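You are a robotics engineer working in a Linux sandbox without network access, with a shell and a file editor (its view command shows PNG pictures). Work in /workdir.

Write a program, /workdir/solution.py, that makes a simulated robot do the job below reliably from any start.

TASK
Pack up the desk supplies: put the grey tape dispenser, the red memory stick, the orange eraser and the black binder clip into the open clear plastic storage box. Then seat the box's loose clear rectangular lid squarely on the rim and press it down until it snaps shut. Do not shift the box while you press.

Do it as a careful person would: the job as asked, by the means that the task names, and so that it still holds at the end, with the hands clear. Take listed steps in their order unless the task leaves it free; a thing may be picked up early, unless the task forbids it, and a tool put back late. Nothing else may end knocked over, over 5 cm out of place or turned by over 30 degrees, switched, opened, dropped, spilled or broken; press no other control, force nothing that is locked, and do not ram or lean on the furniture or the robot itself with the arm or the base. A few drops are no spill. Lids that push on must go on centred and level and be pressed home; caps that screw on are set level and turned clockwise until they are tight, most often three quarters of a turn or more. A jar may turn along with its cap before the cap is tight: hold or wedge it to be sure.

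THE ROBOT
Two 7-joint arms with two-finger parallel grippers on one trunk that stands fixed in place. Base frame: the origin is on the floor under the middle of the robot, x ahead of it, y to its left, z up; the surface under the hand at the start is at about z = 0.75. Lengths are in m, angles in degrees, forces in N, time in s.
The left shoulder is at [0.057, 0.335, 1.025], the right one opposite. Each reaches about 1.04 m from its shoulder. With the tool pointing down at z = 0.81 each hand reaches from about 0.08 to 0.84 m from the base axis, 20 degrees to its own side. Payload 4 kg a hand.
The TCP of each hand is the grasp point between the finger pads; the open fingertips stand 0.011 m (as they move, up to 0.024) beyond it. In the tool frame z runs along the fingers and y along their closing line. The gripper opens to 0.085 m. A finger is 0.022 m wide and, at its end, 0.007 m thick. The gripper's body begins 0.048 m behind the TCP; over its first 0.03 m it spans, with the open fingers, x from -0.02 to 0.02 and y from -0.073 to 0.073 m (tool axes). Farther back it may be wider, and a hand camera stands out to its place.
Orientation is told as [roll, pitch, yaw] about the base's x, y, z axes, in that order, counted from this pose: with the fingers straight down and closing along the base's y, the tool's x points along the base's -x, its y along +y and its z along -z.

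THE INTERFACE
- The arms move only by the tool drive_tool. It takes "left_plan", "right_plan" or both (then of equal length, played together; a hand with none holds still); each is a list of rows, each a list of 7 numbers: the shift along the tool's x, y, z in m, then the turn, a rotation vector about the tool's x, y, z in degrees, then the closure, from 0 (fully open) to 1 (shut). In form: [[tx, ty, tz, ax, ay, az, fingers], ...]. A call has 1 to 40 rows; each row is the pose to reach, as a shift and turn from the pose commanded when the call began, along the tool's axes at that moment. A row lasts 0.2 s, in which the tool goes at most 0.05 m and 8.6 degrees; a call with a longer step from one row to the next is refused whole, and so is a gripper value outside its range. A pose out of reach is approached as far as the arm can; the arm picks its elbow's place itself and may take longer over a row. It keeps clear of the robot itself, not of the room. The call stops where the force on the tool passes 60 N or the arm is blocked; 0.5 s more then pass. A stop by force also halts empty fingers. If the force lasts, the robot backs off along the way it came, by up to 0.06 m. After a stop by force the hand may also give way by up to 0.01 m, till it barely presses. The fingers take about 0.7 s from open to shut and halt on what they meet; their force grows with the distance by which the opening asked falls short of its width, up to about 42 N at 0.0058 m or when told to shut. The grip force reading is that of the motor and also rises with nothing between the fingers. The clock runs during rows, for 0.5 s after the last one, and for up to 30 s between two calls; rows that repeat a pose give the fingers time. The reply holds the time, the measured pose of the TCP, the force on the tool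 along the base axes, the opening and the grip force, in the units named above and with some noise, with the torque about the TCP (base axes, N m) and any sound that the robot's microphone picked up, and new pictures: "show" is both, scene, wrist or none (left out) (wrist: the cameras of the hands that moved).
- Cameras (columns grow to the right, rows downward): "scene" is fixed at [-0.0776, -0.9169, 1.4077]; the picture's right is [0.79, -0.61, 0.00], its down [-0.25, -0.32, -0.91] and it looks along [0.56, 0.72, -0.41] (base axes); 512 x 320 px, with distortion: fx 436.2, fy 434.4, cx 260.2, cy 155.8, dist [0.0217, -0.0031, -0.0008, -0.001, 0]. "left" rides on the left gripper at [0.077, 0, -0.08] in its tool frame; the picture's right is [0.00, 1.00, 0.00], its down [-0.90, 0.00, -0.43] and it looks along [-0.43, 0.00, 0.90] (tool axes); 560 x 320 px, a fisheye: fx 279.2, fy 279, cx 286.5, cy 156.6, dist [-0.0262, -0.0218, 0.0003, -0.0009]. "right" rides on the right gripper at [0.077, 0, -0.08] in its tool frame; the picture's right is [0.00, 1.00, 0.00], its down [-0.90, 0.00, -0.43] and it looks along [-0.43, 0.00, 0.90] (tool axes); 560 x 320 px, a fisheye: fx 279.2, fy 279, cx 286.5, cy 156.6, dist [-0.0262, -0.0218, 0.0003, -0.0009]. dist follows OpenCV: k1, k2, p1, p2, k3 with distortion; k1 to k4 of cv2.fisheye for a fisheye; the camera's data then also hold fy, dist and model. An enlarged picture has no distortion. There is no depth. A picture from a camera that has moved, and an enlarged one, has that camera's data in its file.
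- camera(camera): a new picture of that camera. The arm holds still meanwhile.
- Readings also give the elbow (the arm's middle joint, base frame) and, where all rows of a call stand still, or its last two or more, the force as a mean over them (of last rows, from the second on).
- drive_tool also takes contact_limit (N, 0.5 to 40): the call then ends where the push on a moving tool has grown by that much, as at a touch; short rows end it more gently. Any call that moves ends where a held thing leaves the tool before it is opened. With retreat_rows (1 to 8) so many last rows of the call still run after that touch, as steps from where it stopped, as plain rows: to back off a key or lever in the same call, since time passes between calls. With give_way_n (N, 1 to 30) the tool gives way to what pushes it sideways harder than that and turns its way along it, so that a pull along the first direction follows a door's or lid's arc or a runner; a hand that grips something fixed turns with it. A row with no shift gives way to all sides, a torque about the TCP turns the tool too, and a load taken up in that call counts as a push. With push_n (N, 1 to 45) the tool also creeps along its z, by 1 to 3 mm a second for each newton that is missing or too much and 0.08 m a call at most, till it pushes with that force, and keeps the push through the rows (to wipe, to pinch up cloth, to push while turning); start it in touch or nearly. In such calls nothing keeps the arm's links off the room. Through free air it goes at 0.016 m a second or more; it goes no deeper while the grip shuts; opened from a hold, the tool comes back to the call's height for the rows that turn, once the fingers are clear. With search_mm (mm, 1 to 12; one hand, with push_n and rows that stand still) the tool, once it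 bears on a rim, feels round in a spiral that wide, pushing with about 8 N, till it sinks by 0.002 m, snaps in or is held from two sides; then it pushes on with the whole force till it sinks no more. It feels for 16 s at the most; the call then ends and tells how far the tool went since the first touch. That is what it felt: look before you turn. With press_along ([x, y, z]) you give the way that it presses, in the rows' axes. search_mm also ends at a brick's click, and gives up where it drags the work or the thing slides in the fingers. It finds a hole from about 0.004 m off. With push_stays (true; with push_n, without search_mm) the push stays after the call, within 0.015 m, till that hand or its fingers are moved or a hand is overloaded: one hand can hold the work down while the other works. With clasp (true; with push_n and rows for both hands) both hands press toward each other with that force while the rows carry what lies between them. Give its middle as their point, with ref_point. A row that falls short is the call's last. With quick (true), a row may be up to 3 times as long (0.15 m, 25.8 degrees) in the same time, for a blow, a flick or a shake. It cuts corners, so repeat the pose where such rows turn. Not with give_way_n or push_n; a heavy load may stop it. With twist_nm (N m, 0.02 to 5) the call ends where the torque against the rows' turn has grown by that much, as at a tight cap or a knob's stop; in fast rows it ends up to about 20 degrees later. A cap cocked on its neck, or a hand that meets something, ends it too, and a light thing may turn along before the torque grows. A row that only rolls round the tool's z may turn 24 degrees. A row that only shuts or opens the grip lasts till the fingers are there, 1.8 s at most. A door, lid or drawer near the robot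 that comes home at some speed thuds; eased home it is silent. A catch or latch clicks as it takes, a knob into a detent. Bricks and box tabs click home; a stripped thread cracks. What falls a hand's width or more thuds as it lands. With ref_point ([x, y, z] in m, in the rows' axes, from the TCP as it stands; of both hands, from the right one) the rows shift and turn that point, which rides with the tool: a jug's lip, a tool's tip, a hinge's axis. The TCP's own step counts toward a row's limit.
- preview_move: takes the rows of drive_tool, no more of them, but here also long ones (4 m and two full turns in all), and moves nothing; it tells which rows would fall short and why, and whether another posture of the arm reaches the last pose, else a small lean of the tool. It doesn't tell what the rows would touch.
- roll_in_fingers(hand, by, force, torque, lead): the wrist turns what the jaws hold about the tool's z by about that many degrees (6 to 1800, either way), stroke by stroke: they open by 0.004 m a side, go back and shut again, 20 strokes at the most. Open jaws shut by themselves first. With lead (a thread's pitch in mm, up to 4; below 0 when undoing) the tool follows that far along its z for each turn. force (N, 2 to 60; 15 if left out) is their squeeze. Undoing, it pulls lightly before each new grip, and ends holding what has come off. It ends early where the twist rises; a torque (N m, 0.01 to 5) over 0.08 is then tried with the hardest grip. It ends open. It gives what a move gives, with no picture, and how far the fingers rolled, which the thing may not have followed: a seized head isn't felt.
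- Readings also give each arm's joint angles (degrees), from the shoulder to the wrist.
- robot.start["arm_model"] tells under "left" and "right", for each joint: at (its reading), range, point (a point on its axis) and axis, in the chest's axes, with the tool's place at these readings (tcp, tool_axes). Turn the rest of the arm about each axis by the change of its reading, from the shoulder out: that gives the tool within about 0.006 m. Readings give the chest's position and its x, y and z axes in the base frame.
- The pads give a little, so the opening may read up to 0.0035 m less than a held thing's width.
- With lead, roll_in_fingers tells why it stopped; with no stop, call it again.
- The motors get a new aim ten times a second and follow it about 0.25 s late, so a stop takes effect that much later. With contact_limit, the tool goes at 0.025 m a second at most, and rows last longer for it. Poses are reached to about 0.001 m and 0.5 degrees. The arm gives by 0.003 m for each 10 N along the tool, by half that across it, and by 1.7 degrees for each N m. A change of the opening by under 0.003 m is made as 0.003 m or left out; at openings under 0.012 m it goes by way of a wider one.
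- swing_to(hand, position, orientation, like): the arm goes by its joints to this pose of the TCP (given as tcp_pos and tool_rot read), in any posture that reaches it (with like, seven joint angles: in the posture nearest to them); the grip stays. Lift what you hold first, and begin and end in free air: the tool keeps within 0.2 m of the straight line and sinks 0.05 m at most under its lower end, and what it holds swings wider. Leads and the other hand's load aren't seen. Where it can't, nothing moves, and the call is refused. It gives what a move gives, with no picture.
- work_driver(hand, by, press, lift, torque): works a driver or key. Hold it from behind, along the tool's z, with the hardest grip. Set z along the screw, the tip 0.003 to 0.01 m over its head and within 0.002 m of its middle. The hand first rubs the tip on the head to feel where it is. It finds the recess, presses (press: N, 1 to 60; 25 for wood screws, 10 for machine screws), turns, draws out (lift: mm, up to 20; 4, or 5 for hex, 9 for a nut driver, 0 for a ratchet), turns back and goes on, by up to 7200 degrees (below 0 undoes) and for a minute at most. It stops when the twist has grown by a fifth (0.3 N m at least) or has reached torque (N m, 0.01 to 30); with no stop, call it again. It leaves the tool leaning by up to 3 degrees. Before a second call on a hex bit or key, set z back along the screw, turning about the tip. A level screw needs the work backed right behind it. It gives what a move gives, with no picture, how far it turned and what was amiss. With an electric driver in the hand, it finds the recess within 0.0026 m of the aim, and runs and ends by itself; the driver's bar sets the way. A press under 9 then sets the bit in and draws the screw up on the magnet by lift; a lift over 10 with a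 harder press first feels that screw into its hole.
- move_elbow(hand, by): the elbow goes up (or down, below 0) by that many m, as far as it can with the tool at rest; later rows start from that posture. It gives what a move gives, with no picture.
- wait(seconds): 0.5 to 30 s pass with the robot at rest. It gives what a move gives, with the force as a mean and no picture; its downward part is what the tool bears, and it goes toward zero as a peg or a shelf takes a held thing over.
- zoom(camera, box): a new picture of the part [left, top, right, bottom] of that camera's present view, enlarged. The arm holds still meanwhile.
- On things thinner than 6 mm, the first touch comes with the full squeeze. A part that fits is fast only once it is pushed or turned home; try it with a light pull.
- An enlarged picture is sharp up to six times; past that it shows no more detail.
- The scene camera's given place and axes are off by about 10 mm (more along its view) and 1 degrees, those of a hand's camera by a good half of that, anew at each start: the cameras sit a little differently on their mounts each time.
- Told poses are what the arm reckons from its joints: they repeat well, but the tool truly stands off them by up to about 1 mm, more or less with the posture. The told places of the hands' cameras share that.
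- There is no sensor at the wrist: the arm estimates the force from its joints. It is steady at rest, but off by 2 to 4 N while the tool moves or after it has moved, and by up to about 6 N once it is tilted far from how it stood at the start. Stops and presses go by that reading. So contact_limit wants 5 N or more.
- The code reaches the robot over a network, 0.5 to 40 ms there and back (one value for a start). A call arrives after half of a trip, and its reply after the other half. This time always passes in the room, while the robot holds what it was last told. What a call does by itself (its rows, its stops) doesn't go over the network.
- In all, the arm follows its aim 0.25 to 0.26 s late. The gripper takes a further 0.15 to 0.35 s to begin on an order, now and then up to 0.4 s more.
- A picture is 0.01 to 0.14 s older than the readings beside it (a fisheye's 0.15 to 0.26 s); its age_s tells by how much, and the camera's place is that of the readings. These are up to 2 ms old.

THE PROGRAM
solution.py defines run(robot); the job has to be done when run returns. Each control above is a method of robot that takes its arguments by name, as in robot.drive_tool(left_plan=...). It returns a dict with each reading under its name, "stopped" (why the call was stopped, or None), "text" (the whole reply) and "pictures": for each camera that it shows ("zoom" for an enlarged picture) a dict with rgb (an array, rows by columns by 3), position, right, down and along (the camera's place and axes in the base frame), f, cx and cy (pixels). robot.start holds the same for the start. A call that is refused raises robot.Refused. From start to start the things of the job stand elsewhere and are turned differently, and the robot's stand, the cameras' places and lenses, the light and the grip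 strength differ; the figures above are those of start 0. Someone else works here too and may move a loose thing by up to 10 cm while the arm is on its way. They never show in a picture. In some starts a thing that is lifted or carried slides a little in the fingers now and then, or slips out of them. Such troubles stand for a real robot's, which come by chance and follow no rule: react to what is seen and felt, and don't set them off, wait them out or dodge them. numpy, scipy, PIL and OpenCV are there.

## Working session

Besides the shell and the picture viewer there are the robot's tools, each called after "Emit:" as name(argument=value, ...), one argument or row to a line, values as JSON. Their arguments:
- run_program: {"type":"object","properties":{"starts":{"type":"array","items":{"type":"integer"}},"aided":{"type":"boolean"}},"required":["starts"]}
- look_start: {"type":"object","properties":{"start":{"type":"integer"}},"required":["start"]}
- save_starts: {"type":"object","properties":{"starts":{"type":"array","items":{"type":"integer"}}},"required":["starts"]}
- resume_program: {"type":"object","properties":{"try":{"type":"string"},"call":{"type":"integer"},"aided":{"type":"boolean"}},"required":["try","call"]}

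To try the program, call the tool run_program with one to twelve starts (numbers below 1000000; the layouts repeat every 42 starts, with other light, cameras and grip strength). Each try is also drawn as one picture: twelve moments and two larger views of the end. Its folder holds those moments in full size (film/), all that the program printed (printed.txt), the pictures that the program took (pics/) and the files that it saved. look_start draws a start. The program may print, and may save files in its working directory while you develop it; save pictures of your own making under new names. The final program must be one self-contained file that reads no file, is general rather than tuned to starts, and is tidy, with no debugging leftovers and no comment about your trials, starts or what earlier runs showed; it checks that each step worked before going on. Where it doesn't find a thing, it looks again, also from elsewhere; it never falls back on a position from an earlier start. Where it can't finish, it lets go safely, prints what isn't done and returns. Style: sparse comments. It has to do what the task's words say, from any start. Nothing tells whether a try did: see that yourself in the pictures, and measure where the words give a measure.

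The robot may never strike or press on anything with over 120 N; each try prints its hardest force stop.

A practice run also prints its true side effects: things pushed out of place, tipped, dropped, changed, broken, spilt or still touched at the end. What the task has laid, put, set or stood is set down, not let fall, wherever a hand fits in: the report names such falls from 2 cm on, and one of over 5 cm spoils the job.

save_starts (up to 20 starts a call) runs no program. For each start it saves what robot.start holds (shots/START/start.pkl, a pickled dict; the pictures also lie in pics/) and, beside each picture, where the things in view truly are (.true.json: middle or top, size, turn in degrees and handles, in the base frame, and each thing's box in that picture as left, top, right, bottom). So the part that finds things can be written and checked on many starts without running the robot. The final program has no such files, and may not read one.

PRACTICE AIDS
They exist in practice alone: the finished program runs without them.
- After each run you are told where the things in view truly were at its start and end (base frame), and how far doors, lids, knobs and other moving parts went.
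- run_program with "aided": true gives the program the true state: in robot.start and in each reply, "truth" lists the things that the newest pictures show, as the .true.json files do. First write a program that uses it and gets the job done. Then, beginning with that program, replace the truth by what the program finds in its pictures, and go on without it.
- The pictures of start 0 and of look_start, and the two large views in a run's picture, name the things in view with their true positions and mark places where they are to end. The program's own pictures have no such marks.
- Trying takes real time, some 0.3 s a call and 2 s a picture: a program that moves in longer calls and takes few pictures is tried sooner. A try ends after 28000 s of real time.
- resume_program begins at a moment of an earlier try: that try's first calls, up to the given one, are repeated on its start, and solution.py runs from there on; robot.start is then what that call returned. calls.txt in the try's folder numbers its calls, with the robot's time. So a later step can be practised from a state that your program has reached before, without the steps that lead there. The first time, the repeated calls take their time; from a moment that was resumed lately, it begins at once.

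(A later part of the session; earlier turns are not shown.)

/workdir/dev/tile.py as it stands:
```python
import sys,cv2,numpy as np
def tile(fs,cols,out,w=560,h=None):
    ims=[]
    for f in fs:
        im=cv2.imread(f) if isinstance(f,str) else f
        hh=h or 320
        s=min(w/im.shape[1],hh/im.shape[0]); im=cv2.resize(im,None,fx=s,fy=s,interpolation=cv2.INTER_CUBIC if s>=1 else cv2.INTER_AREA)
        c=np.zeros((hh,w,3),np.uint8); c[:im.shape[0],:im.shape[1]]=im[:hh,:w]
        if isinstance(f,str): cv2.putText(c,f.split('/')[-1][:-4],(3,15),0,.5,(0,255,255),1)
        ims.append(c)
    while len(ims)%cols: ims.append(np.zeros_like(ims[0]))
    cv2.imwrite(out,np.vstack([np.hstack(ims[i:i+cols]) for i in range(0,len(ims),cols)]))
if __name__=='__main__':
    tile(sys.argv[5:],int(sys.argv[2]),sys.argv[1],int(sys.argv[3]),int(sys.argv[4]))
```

View /workdir/viz/p.png

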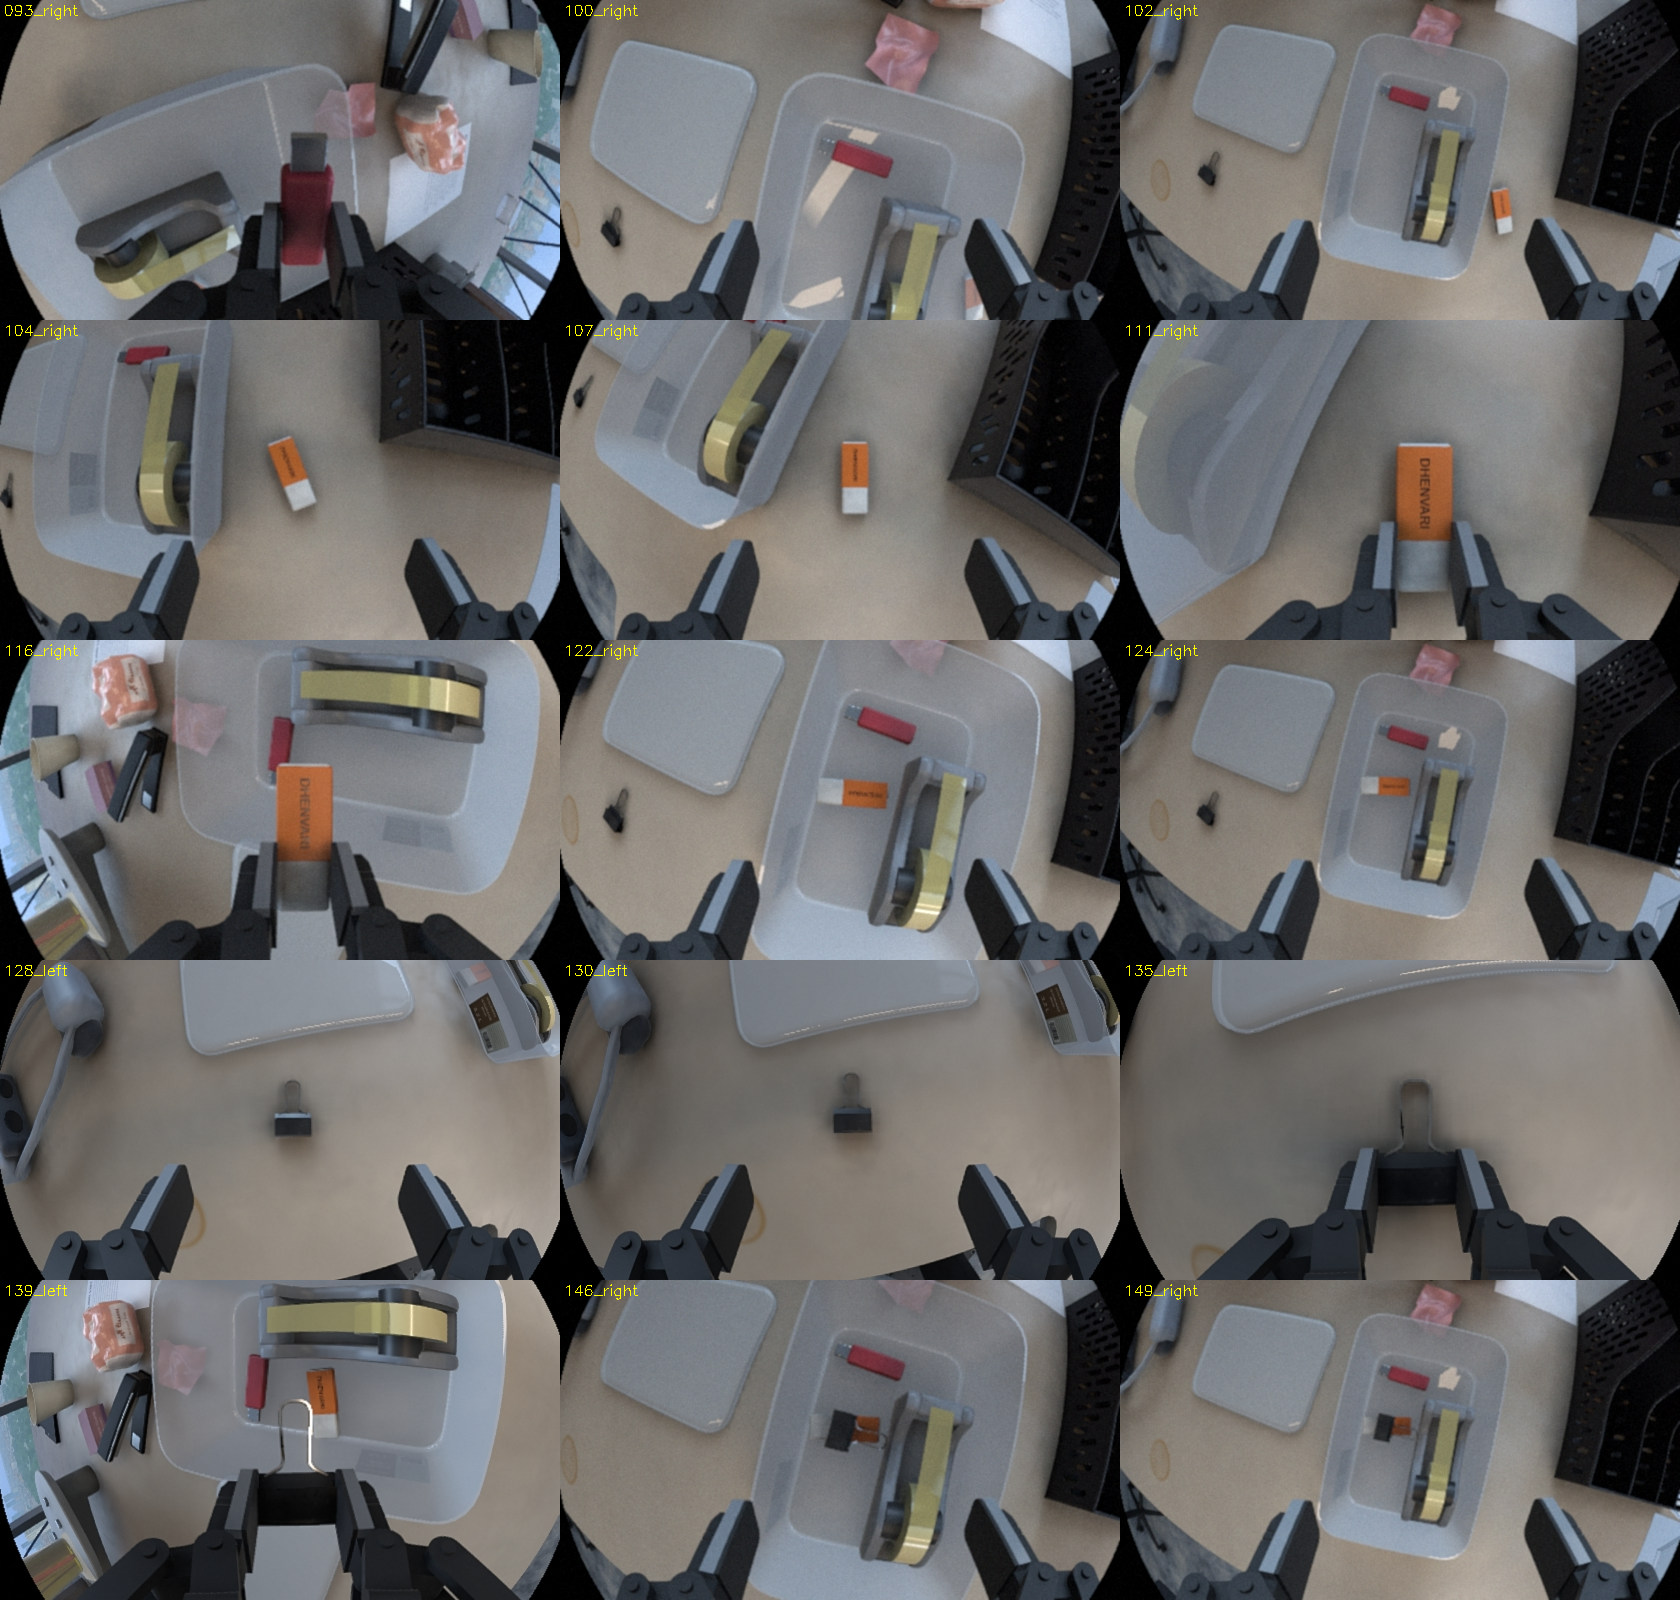

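Emit:
run_program(
  starts=[171373,487844,733229,81808,560309,805856,837651,734956,345250,305827],
)

```text
start 171373: the program ran to its end; ended at 377 s after 164 calls; force stops 0; side effects: eraser was dropped, not set down; eraser was let fall 12 cm into its place; picture: runs/068_start171373/film.png
truly, at the start (base frame, m): tape dispenser middle [0.497, -0.207, 0.786], turned -74.0 degrees; storage box middle [0.748, -0.036, 0.801], turned 93.0 degrees; memory stick middle [0.702, 0.354, 0.755], turned 108.0 degrees; eraser middle [0.594, 0.037, 0.756], turned -16.0 degrees; binder clip middle [0.653, 0.177, 0.758], turned 107.0 degrees
truly, at the end (base frame, m): tape dispenser middle [0.709, -0.064, 0.79], turned -87.0 degrees; storage box middle [0.744, -0.034, 0.801], turned 93.0 degrees; memory stick middle [0.765, 0.03, 0.759], turned 80.0 degrees; eraser middle [0.782, -0.08, 0.765], turned 180.0 degrees; binder clip middle [0.774, -0.049, 0.762], turned 94.0 degrees; clear report folder cover flap middle [0.643, -0.626, 0.754], turned to -0.0 degrees (shut 0.0, open 180.0); report folder middle [0.643, -0.627, 0.753], turned 90.0 degrees; display headset middle [0.795, 0.634, 0.792], turned -60.0 degrees; display book cover flap middle [0.666, -0.763, 0.768], turned to -0.0 degrees (shut 0.0, open 180.0); display book middle [0.668, -0.762, 0.764], turned -162.0 degrees
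truly, parts that move: clear report folder cover flap turns from 0 (shut) to 180 (open) degrees: -0 at the start, -0 to -0 on the way, -0 at the end; display book cover flap turns from 0 (shut) to 180 (open) degrees: -0 at the start, -0 to -0 on the way, -0 at the end; stapler arm turns from -22 (shut) to 0 (open) degrees: -22 at the start, -22 to -22 on the way, -22 at the end; clip box lid turns from 0 (shut) to 150 (open) degrees: -0 at the start, -0 to -0 on the way, -0 at the end
The box is packed and shut.

start 487844: the program ran to its end; ended at 406 s after 171 calls; force stops 0; side effects: none; picture: runs/068_start487844/film.png
truly, at the start (base frame, m): tape dispenser middle [0.543, -0.511, 0.786], turned -40.0 degrees; storage box middle [0.768, -0.08, 0.801], turned -2.0 degrees; memory stick middle [0.698, 0.136, 0.755], turned -120.0 degrees; eraser middle [0.572, -0.223, 0.756], turned 113.0 degrees; binder clip middle [0.53, 0.159, 0.758], turned -105.0 degrees
truly, at the end (base frame, m): tape dispenser middle [0.748, -0.116, 0.79], turned -3.0 degrees; storage box middle [0.769, -0.079, 0.801], turned -2.0 degrees; memory stick middle [0.845, -0.052, 0.759], turned 91.0 degrees; eraser middle [0.802, -0.05, 0.76], turned -92.0 degrees; binder clip middle [0.761, -0.046, 0.762], turned 178.0 degrees; display headset middle [0.795, 0.534, 0.792], turned -60.0 degrees; clear report folder cover flap middle [0.643, -0.726, 0.754], turned to -0.0 degrees (shut 0.0, open 180.0); report folder middle [0.643, -0.727, 0.753], turned 90.0 degrees
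truly, parts that move: clear report folder cover flap turns from 0 (shut) to 180 (open) degrees: -0 at the start, -0 to -0 on the way, -0 at the end; stapler arm turns from -22 (shut) to 0 (open) degrees: -22 at the start, -22 to -22 on the way, -22 at the end; clip box lid turns from 0 (shut) to 150 (open) degrees: -0 at the start, -0 to -0 on the way, -0 at the end; display book cover flap turns from 0 (shut) to 180 (open) degrees: -0 at the start, -0 to -0 on the way, -0 at the end; left cable flap turns from 0 (shut) to 100 (open) degrees: -0 at the start, -0 to -0 on the way, -0 at the end
The box is packed and shut.

start 733229: the program ran to its end; ended at 532 s after 228 calls; force stops 0; side effects: none; picture: runs/068_start733229/film.png
truly, at the start (base frame, m): tape dispenser middle [0.716, -0.213, 0.786], turned -111.0 degrees; storage box middle [0.776, 0.007, 0.801], turned -172.0 degrees; memory stick middle [0.739, 0.211, 0.755], turned -102.0 degrees; eraser middle [0.621, 0.02, 0.756], turned 84.0 degrees; binder clip middle [0.581, 0.301, 0.758], turned -92.0 degrees
truly, at the end (base frame, m): tape dispenser middle [0.753, -0.033, 0.79], turned -173.0 degrees; storage box middle [0.777, 0.007, 0.801], turned -172.0 degrees; memory stick middle [0.838, 0.043, 0.759], turned 80.0 degrees; eraser middle [0.76, 0.045, 0.76], turned -179.0 degrees; binder clip middle [0.819, 0.046, 0.768], turned 26.0 degrees; clear report folder cover flap middle [0.693, -0.626, 0.754], turned to -0.0 degrees (shut 0.0, open 180.0); report folder middle [0.693, -0.627, 0.753], turned 90.0 degrees; display book cover flap middle [0.716, -0.763, 0.768], turned to -0.0 degrees (shut 0.0, open 180.0); display headset middle [0.845, 0.634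, 0.792], turned -60.0 degrees; display book middle [0.718, -0.762, 0.764], turned -162.0 degrees
truly, parts that move: clear report folder cover flap turns from 0 (shut) to 180 (open) degrees: -0 at the start, -0 to -0 on the way, -0 at the end; display book cover flap turns from 0 (shut) to 180 (open) degrees: -0 at the start, -0 to -0 on the way, -0 at the end; stapler arm turns from -22 (shut) to 0 (open) degrees: -22 at the start, -22 to -22 on the way, -22 at the end; clip box lid turns from 0 (shut) to 150 (open) degrees: -0 at the start, -0 to -0 on the way, -0 at the end
The box is packed and shut.

start 81808: the program ran to its end; ended at 406 s after 171 calls; force stops 0; side effects: none; picture: runs/068_start81808/film.png
truly, at the start (base frame, m): tape dispenser middle [0.64, -0.367, 0.786], turned 150.0 degrees; storage box middle [0.809, -0.074, 0.801], turned -4.0 degrees; memory stick middle [0.678, 0.145, 0.755], turned 117.0 degrees; eraser middle [0.559, -0.096, 0.756], turned 29.0 degrees; binder clip middle [0.573, 0.389, 0.758], turned 7.0 degrees
truly, at the end (base frame, m): tape dispenser middle [0.784, -0.108, 0.79], turned 177.0 degrees; storage box middle [0.811, -0.074, 0.801], turned -3.0 degrees; memory stick middle [0.809, -0.042, 0.759], turned -100.0 degrees; eraser middle [0.882, -0.05, 0.76], turned 105.0 degrees; binder clip middle [0.853, -0.047, 0.762], turned -5.0 degrees; display headset middle [0.795, 0.534, 0.792], turned -60.0 degrees; clear report folder cover flap middle [0.643, -0.726, 0.754], turned to -0.0 degrees (shut 0.0, open 180.0); report folder middle [0.643, -0.727, 0.753], turned 90.0 degrees
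truly, parts that move: clear report folder cover flap turns from 0 (shut) to 180 (open) degrees: -0 at the start, -0 to -0 on the way, -0 at the end; stapler arm turns from -22 (shut) to 0 (open) degrees: -22 at the start, -22 to -22 on the way, -22 at the end; clip box lid turns from 0 (shut) to 150 (open) degrees: -0 at the start, -0 to -0 on the way, -0 at the end; left cable flap turns from 0 (shut) to 100 (open) degrees: -0 at the start, -0 to -0 on the way, -0 at the end
The box is packed and shut.

start 560309: the program ran to its end; ended at 470 s after 200 calls; force stops 0; side effects: none; picture: runs/068_start560309/film.png
truly, at the start (base frame, m): tape dispenser middle [0.652, -0.303, 0.786], turned 20.0 degrees; storage box middle [0.79, -0.07, 0.801], turned -175.0 degrees; memory stick middle [0.561, 0.136, 0.755], turned -70.0 degrees; eraser middle [0.631, -0.186, 0.756], turned 73.0 degrees; binder clip middle [0.557, 0.345, 0.758], turned -42.0 degrees
truly, at the end (base frame, m): tape dispenser middle [0.772, -0.106, 0.79], turned 5.0 degrees; storage box middle [0.79, -0.069, 0.801], turned -175.0 degrees; memory stick middle [0.875, -0.031, 0.759], turned -76.0 degrees; eraser middle [0.781, -0.035, 0.76], turned -84.0 degrees; clear report folder cover flap middle [0.643, -0.676, 0.754], turned to -0.0 degrees (shut 0.0, open 180.0); report folder middle [0.643, -0.677, 0.753], turned 90.0 degrees; display headset middle [0.795, 0.584, 0.792], turned -60.0 degrees; display book cover flap middle [0.667, -0.813, 0.768], turned to -0.0 degrees (shut 0.0, open 180.0); display book middle [0.668, -0.812, 0.764], turned -162.0 degrees
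truly, parts that move: clear report folder cover flap turns from 0 (shut) to 180 (open) degrees: -0 at the start, -0 to -0 on the way, -0 at the end; display book cover flap turns from 0 (shut) to 180 (open) degrees: -0 at the start, -0 to -0 on the way, -0 at the end; stapler arm turns from -22 (shut) to 0 (open) degrees: -22 at the start, -22 to -22 on the way, -22 at the end; clip box lid turns from 0 (shut) to 150 (open) degrees: -0 at the start, -0 to -0 on the way, -0 at the end; left cable flap turns from 0 (shut) to 100 (open) degrees: -0 at the start, -0 to -0 on the way, -0 at the end
The box is packed and shut.

start 805856: the program ran to its end; ended at 582 s after 250 calls; force stops 0; side effects: none; picture: runs/068_start805856/film.png
truly, at the start (base frame, m): tape dispenser middle [0.628, -0.258, 0.786], turned 171.0 degrees; storage box middle [0.839, -0.005, 0.801], turned 53.0 degrees; memory stick middle [0.61, 0.209, 0.755], turned 132.0 degrees; eraser middle [0.639, 0.012, 0.756], turned 41.0 degrees; binder clip middle [0.692, 0.224, 0.758], turned -100.0 degrees
truly, at the end (base frame, m): tape dispenser middle [0.795, -0.004, 0.79], turned -126.0 degrees; storage box middle [0.838, -0.002, 0.801], turned 53.0 degrees; memory stick middle [0.911, 0.034, 0.759], turned 179.0 degrees; eraser middle [0.868, -0.011, 0.76], turned 0.0 degrees; binder clip middle [0.845, -0.06, 0.762], turned 55.0 degrees; clear report folder cover flap middle [0.693, -0.626, 0.754], turned to -0.0 degrees (shut 0.0, open 180.0); report folder middle [0.693, -0.627, 0.753], turned 90.0 degrees; display book cover flap middle [0.716, -0.763, 0.768], turned to -0.0 degrees (shut 0.0, open 180.0); display headset middle [0.845, 0.634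, 0.792], turned -60.0 degrees; display book middle [0.718, -0.762, 0.764], turned -162.0 degrees
truly, parts that move: clear report folder cover flap turns from 0 (shut) to 180 (open) degrees: -0 at the start, -0 to -0 on the way, -0 at the end; display book cover flap turns from 0 (shut) to 180 (open) degrees: -0 at the start, -0 to -0 on the way, -0 at the end; stapler arm turns from -22 (shut) to 0 (open) degrees: -22 at the start, -22 to -22 on the way, -22 at the end; clip box lid turns from 0 (shut) to 150 (open) degrees: -0 at the start, -0 to -0 on the way, -0 at the end
The box is packed and shut.

start 837651: the program ran to its end; ended at 503 s after 214 calls; force stops 0; side effects: none; picture: runs/068_start837651/film.png
truly, at the start (base frame, m): tape dispenser middle [0.573, -0.162, 0.786], turned 123.0 degrees; storage box middle [0.771, -0.091, 0.801], turned 103.0 degrees; memory stick middle [0.589, 0.339, 0.755], turned -53.0 degrees; eraser middle [0.72, -0.302, 0.756], turned 84.0 degrees; binder clip middle [0.516, 0.122, 0.758], turned -150.0 degrees
truly, at the end (base frame, m): tape dispenser middle [0.792, -0.112, 0.79], turned -78.0 degrees; storage box middle [0.769, -0.091, 0.801], turned 103.0 degrees; memory stick middle [0.725, -0.033, 0.759], turned -170.0 degrees; eraser middle [0.725, -0.099, 0.76], turned 103.0 degrees; binder clip middle [0.721, -0.043, 0.772], turned 104.0 degrees; clear report folder cover flap middle [0.643, -0.676, 0.754], turned to -0.0 degrees (shut 0.0, open 180.0); report folder middle [0.643, -0.677, 0.753], turned 90.0 degrees; display headset middle [0.795, 0.584, 0.792], turned -60.0 degrees; display book cover flap middle [0.666, -0.813, 0.768], turned to -0.0 degrees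 (shut 0.0, open 180.0); display book middle [0.668, -0.812, 0.764], turned -162.0 degrees
truly, parts that move: clear report folder cover flap turns from 0 (shut) to 180 (open) degrees: -0 at the start, -0 to -0 on the way, -0 at the end; display book cover flap turns from 0 (shut) to 180 (open) degrees: -0 at the start, -0 to -0 on the way, -0 at the end; stapler arm turns from -22 (shut) to 0 (open) degrees: -22 at the start, -22 to -22 on the way, -22 at the end; clip box lid turns from 0 (shut) to 150 (open) degrees: -0 at the start, -0 to -0 on the way, -0 at the end; left cable flap turns from 0 (shut) to 100 (open) degrees: -0 at the start, -0 to -0 on the way, -0 at the end
The box is packed and shut.

start 734956: the program ran to its end; ended at 514 s after 229 calls; force stops 0; side effects: none; picture: runs/068_start734956/film.png
truly, at the start (base frame, m): tape dispenser middle [0.59, -0.418, 0.786], turned 146.0 degrees; storage box middle [0.699, -0.197, 0.801], turned 76.0 degrees; memory stick middle [0.615, 0.313, 0.755], turned -167.0 degrees; eraser middle [0.549, -0.186, 0.756], turned 45.0 degrees; binder clip middle [0.606, 0.238, 0.758], turned -56.0 degrees
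truly, at the end (base frame, m): tape dispenser middle [0.631, -0.208, 0.79], turned -98.0 degrees; storage box middle [0.671, -0.189, 0.801], turned 82.0 degrees; memory stick middle [0.713, -0.129, 0.759], turned -96.0 degrees; eraser middle [0.698, -0.199, 0.76], turned -11.0 degrees; binder clip middle [0.699, -0.259, 0.762], turned 108.0 degrees; clear report folder cover flap middle [0.693, -0.676, 0.754], turned to -0.0 degrees (shut 0.0, open 180.0); report folder middle [0.693, -0.677, 0.753], turned 90.0 degrees; display headset middle [0.845, 0.584, 0.792], turned -60.0 degrees
truly, parts that move: clear report folder cover flap turns from 0 (shut) to 180 (open) degrees: -0 at the start, -0 to -0 on the way, -0 at the end; stapler arm turns from -22 (shut) to 0 (open) degrees: -22 at the start, -22 to -22 on the way, -22 at the end; clip box lid turns from 0 (shut) to 150 (open) degrees: -0 at the start, -0 to -0 on the way, -0 at the end; display book cover flap turns from 0 (shut) to 180 (open) degrees: -0 at the start, -0 to -0 on the way, -0 at the end
The box is packed and shut.

start 345250: the program ran to its end; ended at 533 s after 230 calls; force stops 0; side effects: none; picture: runs/068_start345250/film.png
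truly, at the start (base frame, m): tape dispenser middle [0.601, -0.413, 0.786], turned -111.0 degrees; storage box middle [0.82, -0.133, 0.801], turned -2.0 degrees; memory stick middle [0.581, 0.094, 0.755], turned -101.0 degrees; eraser middle [0.798, -0.257, 0.756], turned 179.0 degrees; binder clip middle [0.661, 0.361, 0.758], turned 94.0 degrees
truly, at the end (base frame, m): tape dispenser middle [0.797, -0.164, 0.79], turned 177.0 degrees; storage box middle [0.824, -0.129, 0.801], turned -2.0 degrees; memory stick middle [0.903, -0.108, 0.759], turned -104.0 degrees; eraser middle [0.819, -0.102, 0.76], turned -92.0 degrees; binder clip middle [0.881, -0.099, 0.762], turned 179.0 degrees; clear report folder cover flap middle [0.693, -0.676, 0.754], turned to -0.0 degrees (shut 0.0, open 180.0); report folder middle [0.693, -0.677, 0.753], turned 90.0 degrees; display headset middle [0.845, 0.584, 0.792], turned -60.0 degrees
truly, parts that move: clear report folder cover flap turns from 0 (shut) to 180 (open) degrees: -0 at the start, -0 to -0 on the way, -0 at the end; stapler arm turns from -22 (shut) to 0 (open) degrees: -22 at the start, -22 to -22 on the way, -22 at the end; clip box lid turns from 0 (shut) to 150 (open) degrees: -0 at the start, -0 to -0 on the way, -0 at the end; display book cover flap turns from 0 (shut) to 180 (open) degrees: -0 at the start, -0 to -0 on the way, -0 at the end; left cable flap turns from 0 (shut) to 100 (open) degrees: -0 at the start, -0 to -0 on the way, -0 at the end
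The box is packed and shut.

start 305827: the program ran to its end; ended at 566 s after 239 calls; force stops 0; side effects: none; picture: runs/068_start305827/film.png
truly, at the start (base frame, m): tape dispenser middle [0.612, -0.324, 0.786], turned -23.0 degrees; storage box middle [0.779, -0.031, 0.801], turned -22.0 degrees; memory stick middle [0.754, 0.156, 0.755], turned 90.0 degrees; eraser middle [0.574, -0.203, 0.756], turned 1.0 degrees; binder clip middle [0.568, 0.276, 0.758], turned 137.0 degrees
truly, at the end (base frame, m): tape dispenser middle [0.746, -0.058, 0.79], turned -23.0 degrees; storage box middle [0.779, -0.03, 0.801], turned -23.0 degrees; memory stick middle [0.837, -0.022, 0.759], turned 66.0 degrees; eraser middle [0.772, 0.01, 0.76], turned 154.0 degrees; binder clip middle [0.814, -0.014, 0.766], turned -31.0 degrees; clear report folder cover flap middle [0.693, -0.676, 0.754], turned to -0.0 degrees (shut 0.0, open 180.0); report folder middle [0.693, -0.677, 0.753], turned 90.0 degrees; display headset middle [0.845, 0.584, 0.792], turned -60.0 degrees
truly, parts that move: clear report folder cover flap turns from 0 (shut) to 180 (open) degrees: -0 at the start, -0 to -0 on the way, -0 at the end; stapler arm turns from -22 (shut) to 0 (open) degrees: -22 at the start, -22 to -22 on the way, -22 at the end; clip box lid turns from 0 (shut) to 150 (open) degrees: -0 at the start, -0 to -0 on the way, -0 at the end
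The box is packed and shut.
```

```bash
cd /workdir && ls runs/068_start171373 runs/068_start171373/pics | grep -v json | tr '\n' ' '; echo; cat runs/068_start171373/calls.txt | sed -n 55,125p | tr '\n' ';'; wc -l src/*
```

```text
runs/068_start171373: calls.txt film film.png pics printed.txt solution.py  runs/068_start171373/pics: 000_left.png 000_right.png 000_scene.png 006_left.png 008_left.png 011_left.png 013_left.png 016_left.png 018_left.png 022_right.png 024_right.png 027_right.png 029_right.png 032_right.png 034_right.png 037_right.png 039_right.png 049_right.png 052_right.png 054_right.png 060_right.png 064_right.png 070_right.png 084_right.png 087_right.png 091_left.png 093_left.png 098_left.png 102_left.png 108_left.png 110_left.png 114_right.png 119_right.png 123_right.png 128_right.png 130_right.png 133_left.png 136_left.png 138_left.png 153_right.png 155_right.png 159_left.png 161_left.png 170_right.png 173_left.png 177_left.png 
55 133.6 s drive_tool;56 135.2 s drive_tool;57 140.8 s drive_tool;58 142.3 s drive_tool;59 143.7 s drive_tool;60 145.6 s drive_tool;61 147.1 s drive_tool;62 149.1 s drive_tool;63 151.0 s drive_tool;64 155.2 s drive_tool;65 155.2 s camera;66 158.0 s drive_tool;67 158.1 s camera;68 165.5 s drive_tool;69 168.0 s drive_tool;70 168.1 s camera;71 172.4 s drive_tool;72 172.4 s camera;73 174.0 s drive_tool;74 179.6 s drive_tool;75 181.1 s drive_tool;76 181.1 s camera;77 182.1 s drive_tool;78 184.0 s drive_tool;79 186.6 s drive_tool;80 186.6 s camera;81 192.1 s drive_tool;82 193.4 s drive_tool;83 195.3 s drive_tool;84 198.7 s drive_tool;85 198.7 s camera;86 200.5 s drive_tool;87 200.5 s camera;88 208.2 s drive_tool;89 214.7 s drive_tool;90 214.8 s camera;91 216.3 s drive_tool;92 221.9 s drive_tool;93 223.3 s drive_tool;94 223.3 s camera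;95 224.2 s drive_tool;96 226.2 s drive_tool;97 231.9 s drive_tool;98 231.9 s camera;99 232.8 s drive_tool;100 233.5 s drive_tool;101 235.3 s drive_tool;102 235.3 s camera;103 237.1 s drive_tool;104 237.1 s camera;105 240.9 s drive_tool;106 243.8 s drive_tool;107 243.9 s camera;108 248.2 s drive_tool;109 248.2 s camera;110 250.4 s drive_tool;111 250.4 s camera;112 254.7 s drive_tool;113 256.3 s drive_tool;114 261.9 s drive_tool;115 263.4 s drive_tool;116 264.3 s drive_tool;117 266.3 s drive_tool;118 268.4 s drive_tool;119 273.9 s drive_tool;120 275.2 s drive_tool;121 277.2 s drive_tool;122 281.3 s drive_tool;123 285.1 s drive_tool;124 285.1 s camera;125 286.9 s drive_tool;  103 src/a_geom.py
   93 src/b_motion.py
  110 src/c_things.py
  347 src/d_vision.py
  227 src/e_plan.py
  150 src/f_lid.py
  231 src/g_site.py
  199 src/h_pack.py
  204 src/i_close.py
   21 src/z_run.py
 1685 total
```

View /workdir/runs/068_start171373/film.png

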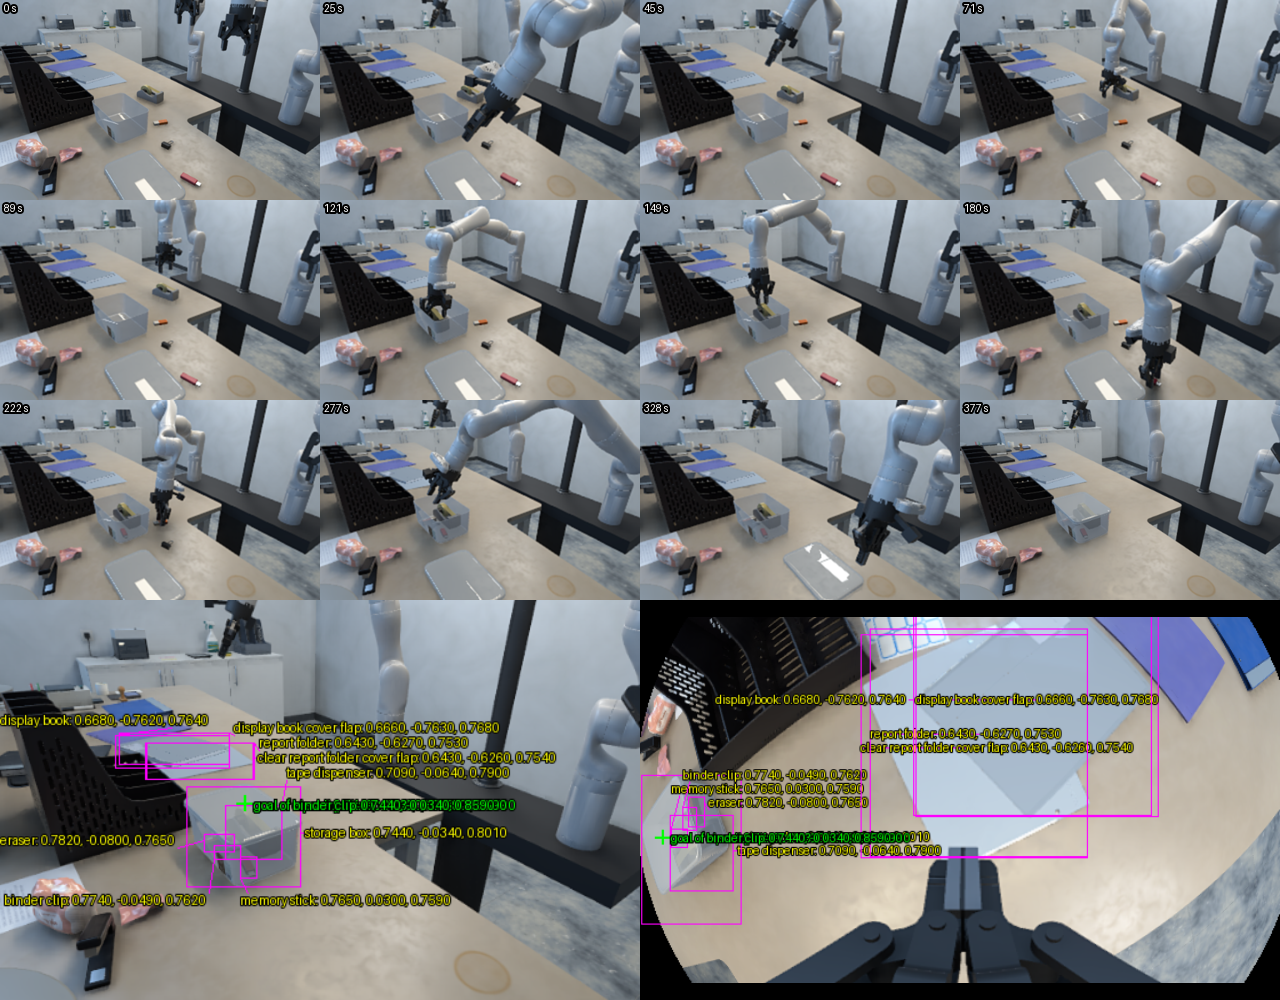

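```bash
cd /workdir && P=runs/068_start171373/pics; python dev/tile.py viz/p.png 3 560 320 $P/110_left.png $P/114_right.png $P/119_right.png $P/123_right.png $P/128_right.png $P/130_right.png; cat src/h_pack.py
```

```text
# ---------------------------------------------------------------- packing

GUARD = 10.0
LIGHT_SQUEEZE = 0.004
HIGHEST_RELEASE = 0.022
SAG, SAG_FORCE = 0.03, 5.0


def others(site, kind):
    return [item for name, item in site.items.items() if name != kind.name]


def obstacles(site, item):
    return [site.box, *site.clutter, *others(site, item)] + [site.lid] * int(item.foot < site.lid.top)


def box_axes(box):
    """The box's length and width as directions that point away from the robot."""
    return [way * np.sign(way @ (box.centre - SHOULDER["right"])) for way in heading(box.yaw + np.array([0.0, 90.0]))]


def box_goal(site, kind):
    packed = [part for item in others(site, kind) if site.in_box(item) for part in blocks(item)]
    along, across = box_axes(site.box)

    def askew_or_far(shell):
        return 0.1 * (np.ptp(shell @ across, axis=1) - TAPE.size[1]) + 0.1 * (shell.mean(1) - site.box.centre) @ along

    return Goal(site.box, site.clutter + packed, askew_or_far if kind.name == TAPE.name else lambda shell: 0.0)


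def corner_goal(site, side):
    along, across = box_axes(site.box)
    away = 0.5 * along - 2 * side * across
    return Goal(site.box, site.clutter, lambda shell: (shell.mean(1) - site.box.centre) @ away + 0.003 * side)


def desk_goal(site, item):
    """A free patch of desk that both hands reach, with the item's length pointing away from the robot."""
    around = obstacles(site, item) + [site.lid]
    spots = grid((site.front_edge + 0.15, 0.0), (0.1, 0.16), 0.01, DESK).reshape(-1, 3)
    room = np.minimum.reduce([thing.outside(spots) for thing in around])
    spot = spots[(np.minimum(room, 0.09) - 0.1 * abs(spots[:, 1] + 0.05) - 0.05 * spots[:, 0]).argmax()]
    return Goal(Thing("desk", (0.03, 0.03, 0.0), xy=spot), around, lambda shell: 0.1 * np.ptp(shell[..., 1], axis=1))


def choose_transfer(site, item, may_detour=True):
    """Straight into the box, or by way of a free spot if the item lies badly for that."""
    around, goal = obstacles(site, item), box_goal(site, item)
    plan = best_transfer(item, goal, around, site.failed)
    note('plan', item.name, plan.hand, plan.grip.turn, plan.score, plan.margin, plan.row[0].round(2))
    if may_detour and (plan.margin < 0.003 or (plan.score < 0.002 and not plan.heavy)):
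        aside = best_transfer(item, desk_goal(site, item), around, site.failed)
        onward = best_transfer(aside.outcome, goal, around, site.failed)
        note('aside', aside.hand, aside.score, aside.margin, aside.outcome.xy, 'onward', onward.hand, onward.score, onward.margin)
        if min(aside.score + 0.006, onward.score) > plan.score + 0.004:
            return aside
    return plan


def still_there(view, item):
    if np.isnan(view.sample(grid(item.xy, item.size[:2] / 2 + 0.005, 0.004, item.top, item.yaw))).mean() > 0.05:
        note('hidden', item.name)
        return True
    found = find_item(view, item, item.xy, 0.07, 0.001)
    note('pre-grasp', *(found[0] if found else ()))
    return any(apart(seen, item) < 0.012 for seen, _ in found)


def back_out(site, plan, poses, opening):
    place, axes, back = poses
    site.arms.set_fingers(plan.hand, opening)
    site.load[plan.hand] = EMPTY
    site.arms.move(plan.hand, place + back, axes, step=0.02)


def take(site, plan, wary):
    """Closes the fingers on the item; False, with the hand clear again, if they didn't get it."""
    arms, hand = site.arms, plan.hand
    place, axes, back = plan.pick
    site.make_way(hand)
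    arms.closure[hand] = 0.0
    if not site.travel(hand, place + back, axes) or (wary and not still_there(site.snap(hand), plan.item)):
        return False
    arms.set_fingers(hand, plan.opening)
    arms.move(hand, place, axes, step=0.01, contact_limit=GUARD)
    if arms.pose(hand)[0][2] < place[2] + 0.003:
        arms.set_fingers(hand, 0.0)
        note('gripped', arms.width(hand), plan.width, plan.item)
        caught = min(plan.width, *plan.item.size) - 0.004 < arms.width(hand) < plan.width + 0.005
        if caught and (not wary or lies_as_seen(site.snap(hand), plan.item)):
            note('in hand', plan.item.name, 0, *plan.item.xy, plan.item.yaw, plan.item.foot, wary)
            if not plan.heavy:
                arms.set_fingers(hand, arms.width(hand) - LIGHT_SQUEEZE)
                note('eased', arms.width(hand), arms.reply[hand + '_grasp_force'])
            site.load[hand], arms.lost = posed(plan.item.shell(), *plan.hold)[0], False
            return True
        note('NOT TAKEN', plan.item.name, caught, *plan.item.xy, plan.item.yaw, plan.item.foot)
    back_out(site, plan, plan.pick, plan.opening)
    return False


def haul(site, plan, above, axes):
    """The level part of the way. If the dispenser slips down onto the rim, that is felt and it is carried higher."""
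    arms, hand = site.arms, plan.hand
    if not plan.heavy:
        return site.travel(hand, above, axes)
    if not plan.sag:
        if site.travel(hand, above, axes, contact_limit=SAG_FORCE):
            return True
        note('SAG', arms.force(hand), arms.pose(hand)[0], above)
        plan.sag = SAG
        arms.move(hand, arms.aim[hand][0] + SAG * UP, step=0.01)
    if arms.holds(hand):
        site.travel(hand, above + SAG * UP, axes)
    return arms.holds(hand) and np.linalg.norm(arms.pose(hand)[0] - above - SAG * UP) < 0.012


def carry(site, plan, start, end, watch_box=False):
    """Takes the held item from one place to the other and lets go; False if it didn't arrive."""
    arms, hand = site.arms, plan.hand
    place, axes, back = end
    arms.move(hand, start[0] + start[2], start[1], step=0.02)
    if not (arms.holds(hand) and haul(site, plan, place + back, axes)):
        return False
    if watch_box and has_moved(site.snap(hand), site.box):
        return False
    arms.move(hand, place + 0.001 * UP, axes, step=0.01, contact_limit=GUARD)
    note('put', arms.pose(hand)[0][2] - place[2], arms.width(hand), arms.force(hand), plan.outcome)
    if not arms.holds(hand) or arms.pose(hand)[0][2] > place[2] + plan.sag + HIGHEST_RELEASE:
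        arms.move(hand, place + back + plan.sag * UP, step=0.02)
        return False
    back_out(site, plan, end, plan.release)
    return True


def transfer(site, plan, wary):
    """Moves the item that is in the hand; if that fails, it goes back to where it was taken."""
    arms, hand = site.arms, plan.hand
    if carry(site, plan, plan.pick, plan.put, wary and plan.goal.walled):
        site.items[plan.item.name] = plan.outcome
        return True
    if not (arms.holds(hand) and carry(site, plan, (*arms.aim[hand], np.zeros(3)), plan.pick)):
        site.items[plan.item.name] = plan.item.at(arms.pose(hand)[0], plan.item.yaw)
        set_down(site, hand)
    site.locate_box()
    return False


def set_down(site, hand):
    """Lowers whatever the hand still holds onto what lies under it, and opens."""
    arms, place = site.arms, site.arms.pose(hand)[0]
    if arms.holds(hand):
        arms.move(hand, point(place, DESK + 0.02), step=0.01, contact_limit=GUARD)
        arms.set_fingers(hand, arms.width(hand) + 0.01)
        arms.move(hand, place, step=0.02)
    site.load[hand] = EMPTY


def pack(site, kind):
    """Puts the item into the box and looks whether it is there.

    The glances on the way can be dazzled, so they are left out once two close looks have agreed."""
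    released, before = False, None
    for attempt in range(8):
        item = site.locate_item(kind, afield=not released)
        if item is None or site.in_box(item):
            return released or item is not None
        plan = choose_transfer(site, item, attempt < 5)
        wary, before = before is None or apart(item, before) > 0.006, item
        taken = take(site, plan, wary)
        moved = taken and transfer(site, plan, wary)
        if not moved:
            site.failed.append((plan.put if taken else plan.pick)[:2])
        released = moved and plan.goal.walled
    return released


def make_room(site):
    """Eases the packed dispenser into a corner, which leaves the small things a strip of floor."""
    arms = site.arms
    for _ in range(3):
        item, across = site.items[TAPE.name], box_axes(site.box)[1]
        options = [Shift(hand, item, site.box, site.clutter).solve(corner_goal(site, side))
                   for hand, side in product(HANDS, (-1, 1))]
        plan = max(options, key=lambda option: option.score)
        now, then = (abs((pose.centre - site.box.centre) @ across) for pose in (item, plan.outcome))
        note('room', item, now, then, plan.hand, plan.margin, plan.row[0].round(2))
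        if plan.margin < 0 or then < now + 0.008:
            return
        if take(site, plan, False):
            hand, (start, _, _), (end, axes, _) = plan.hand, plan.pick, plan.put
            if arms.move(hand, start + Shift.LIFT, step=0.004) and arms.move(hand, end + Shift.LIFT, axes, step=0.008):
                arms.move(hand, end, step=0.003, contact_limit=GUARD)
            back_out(site, plan, (*arms.pose(hand), plan.put[2]), plan.release)
        if site.locate_item(TAPE, afield=False) is None:
            return
```

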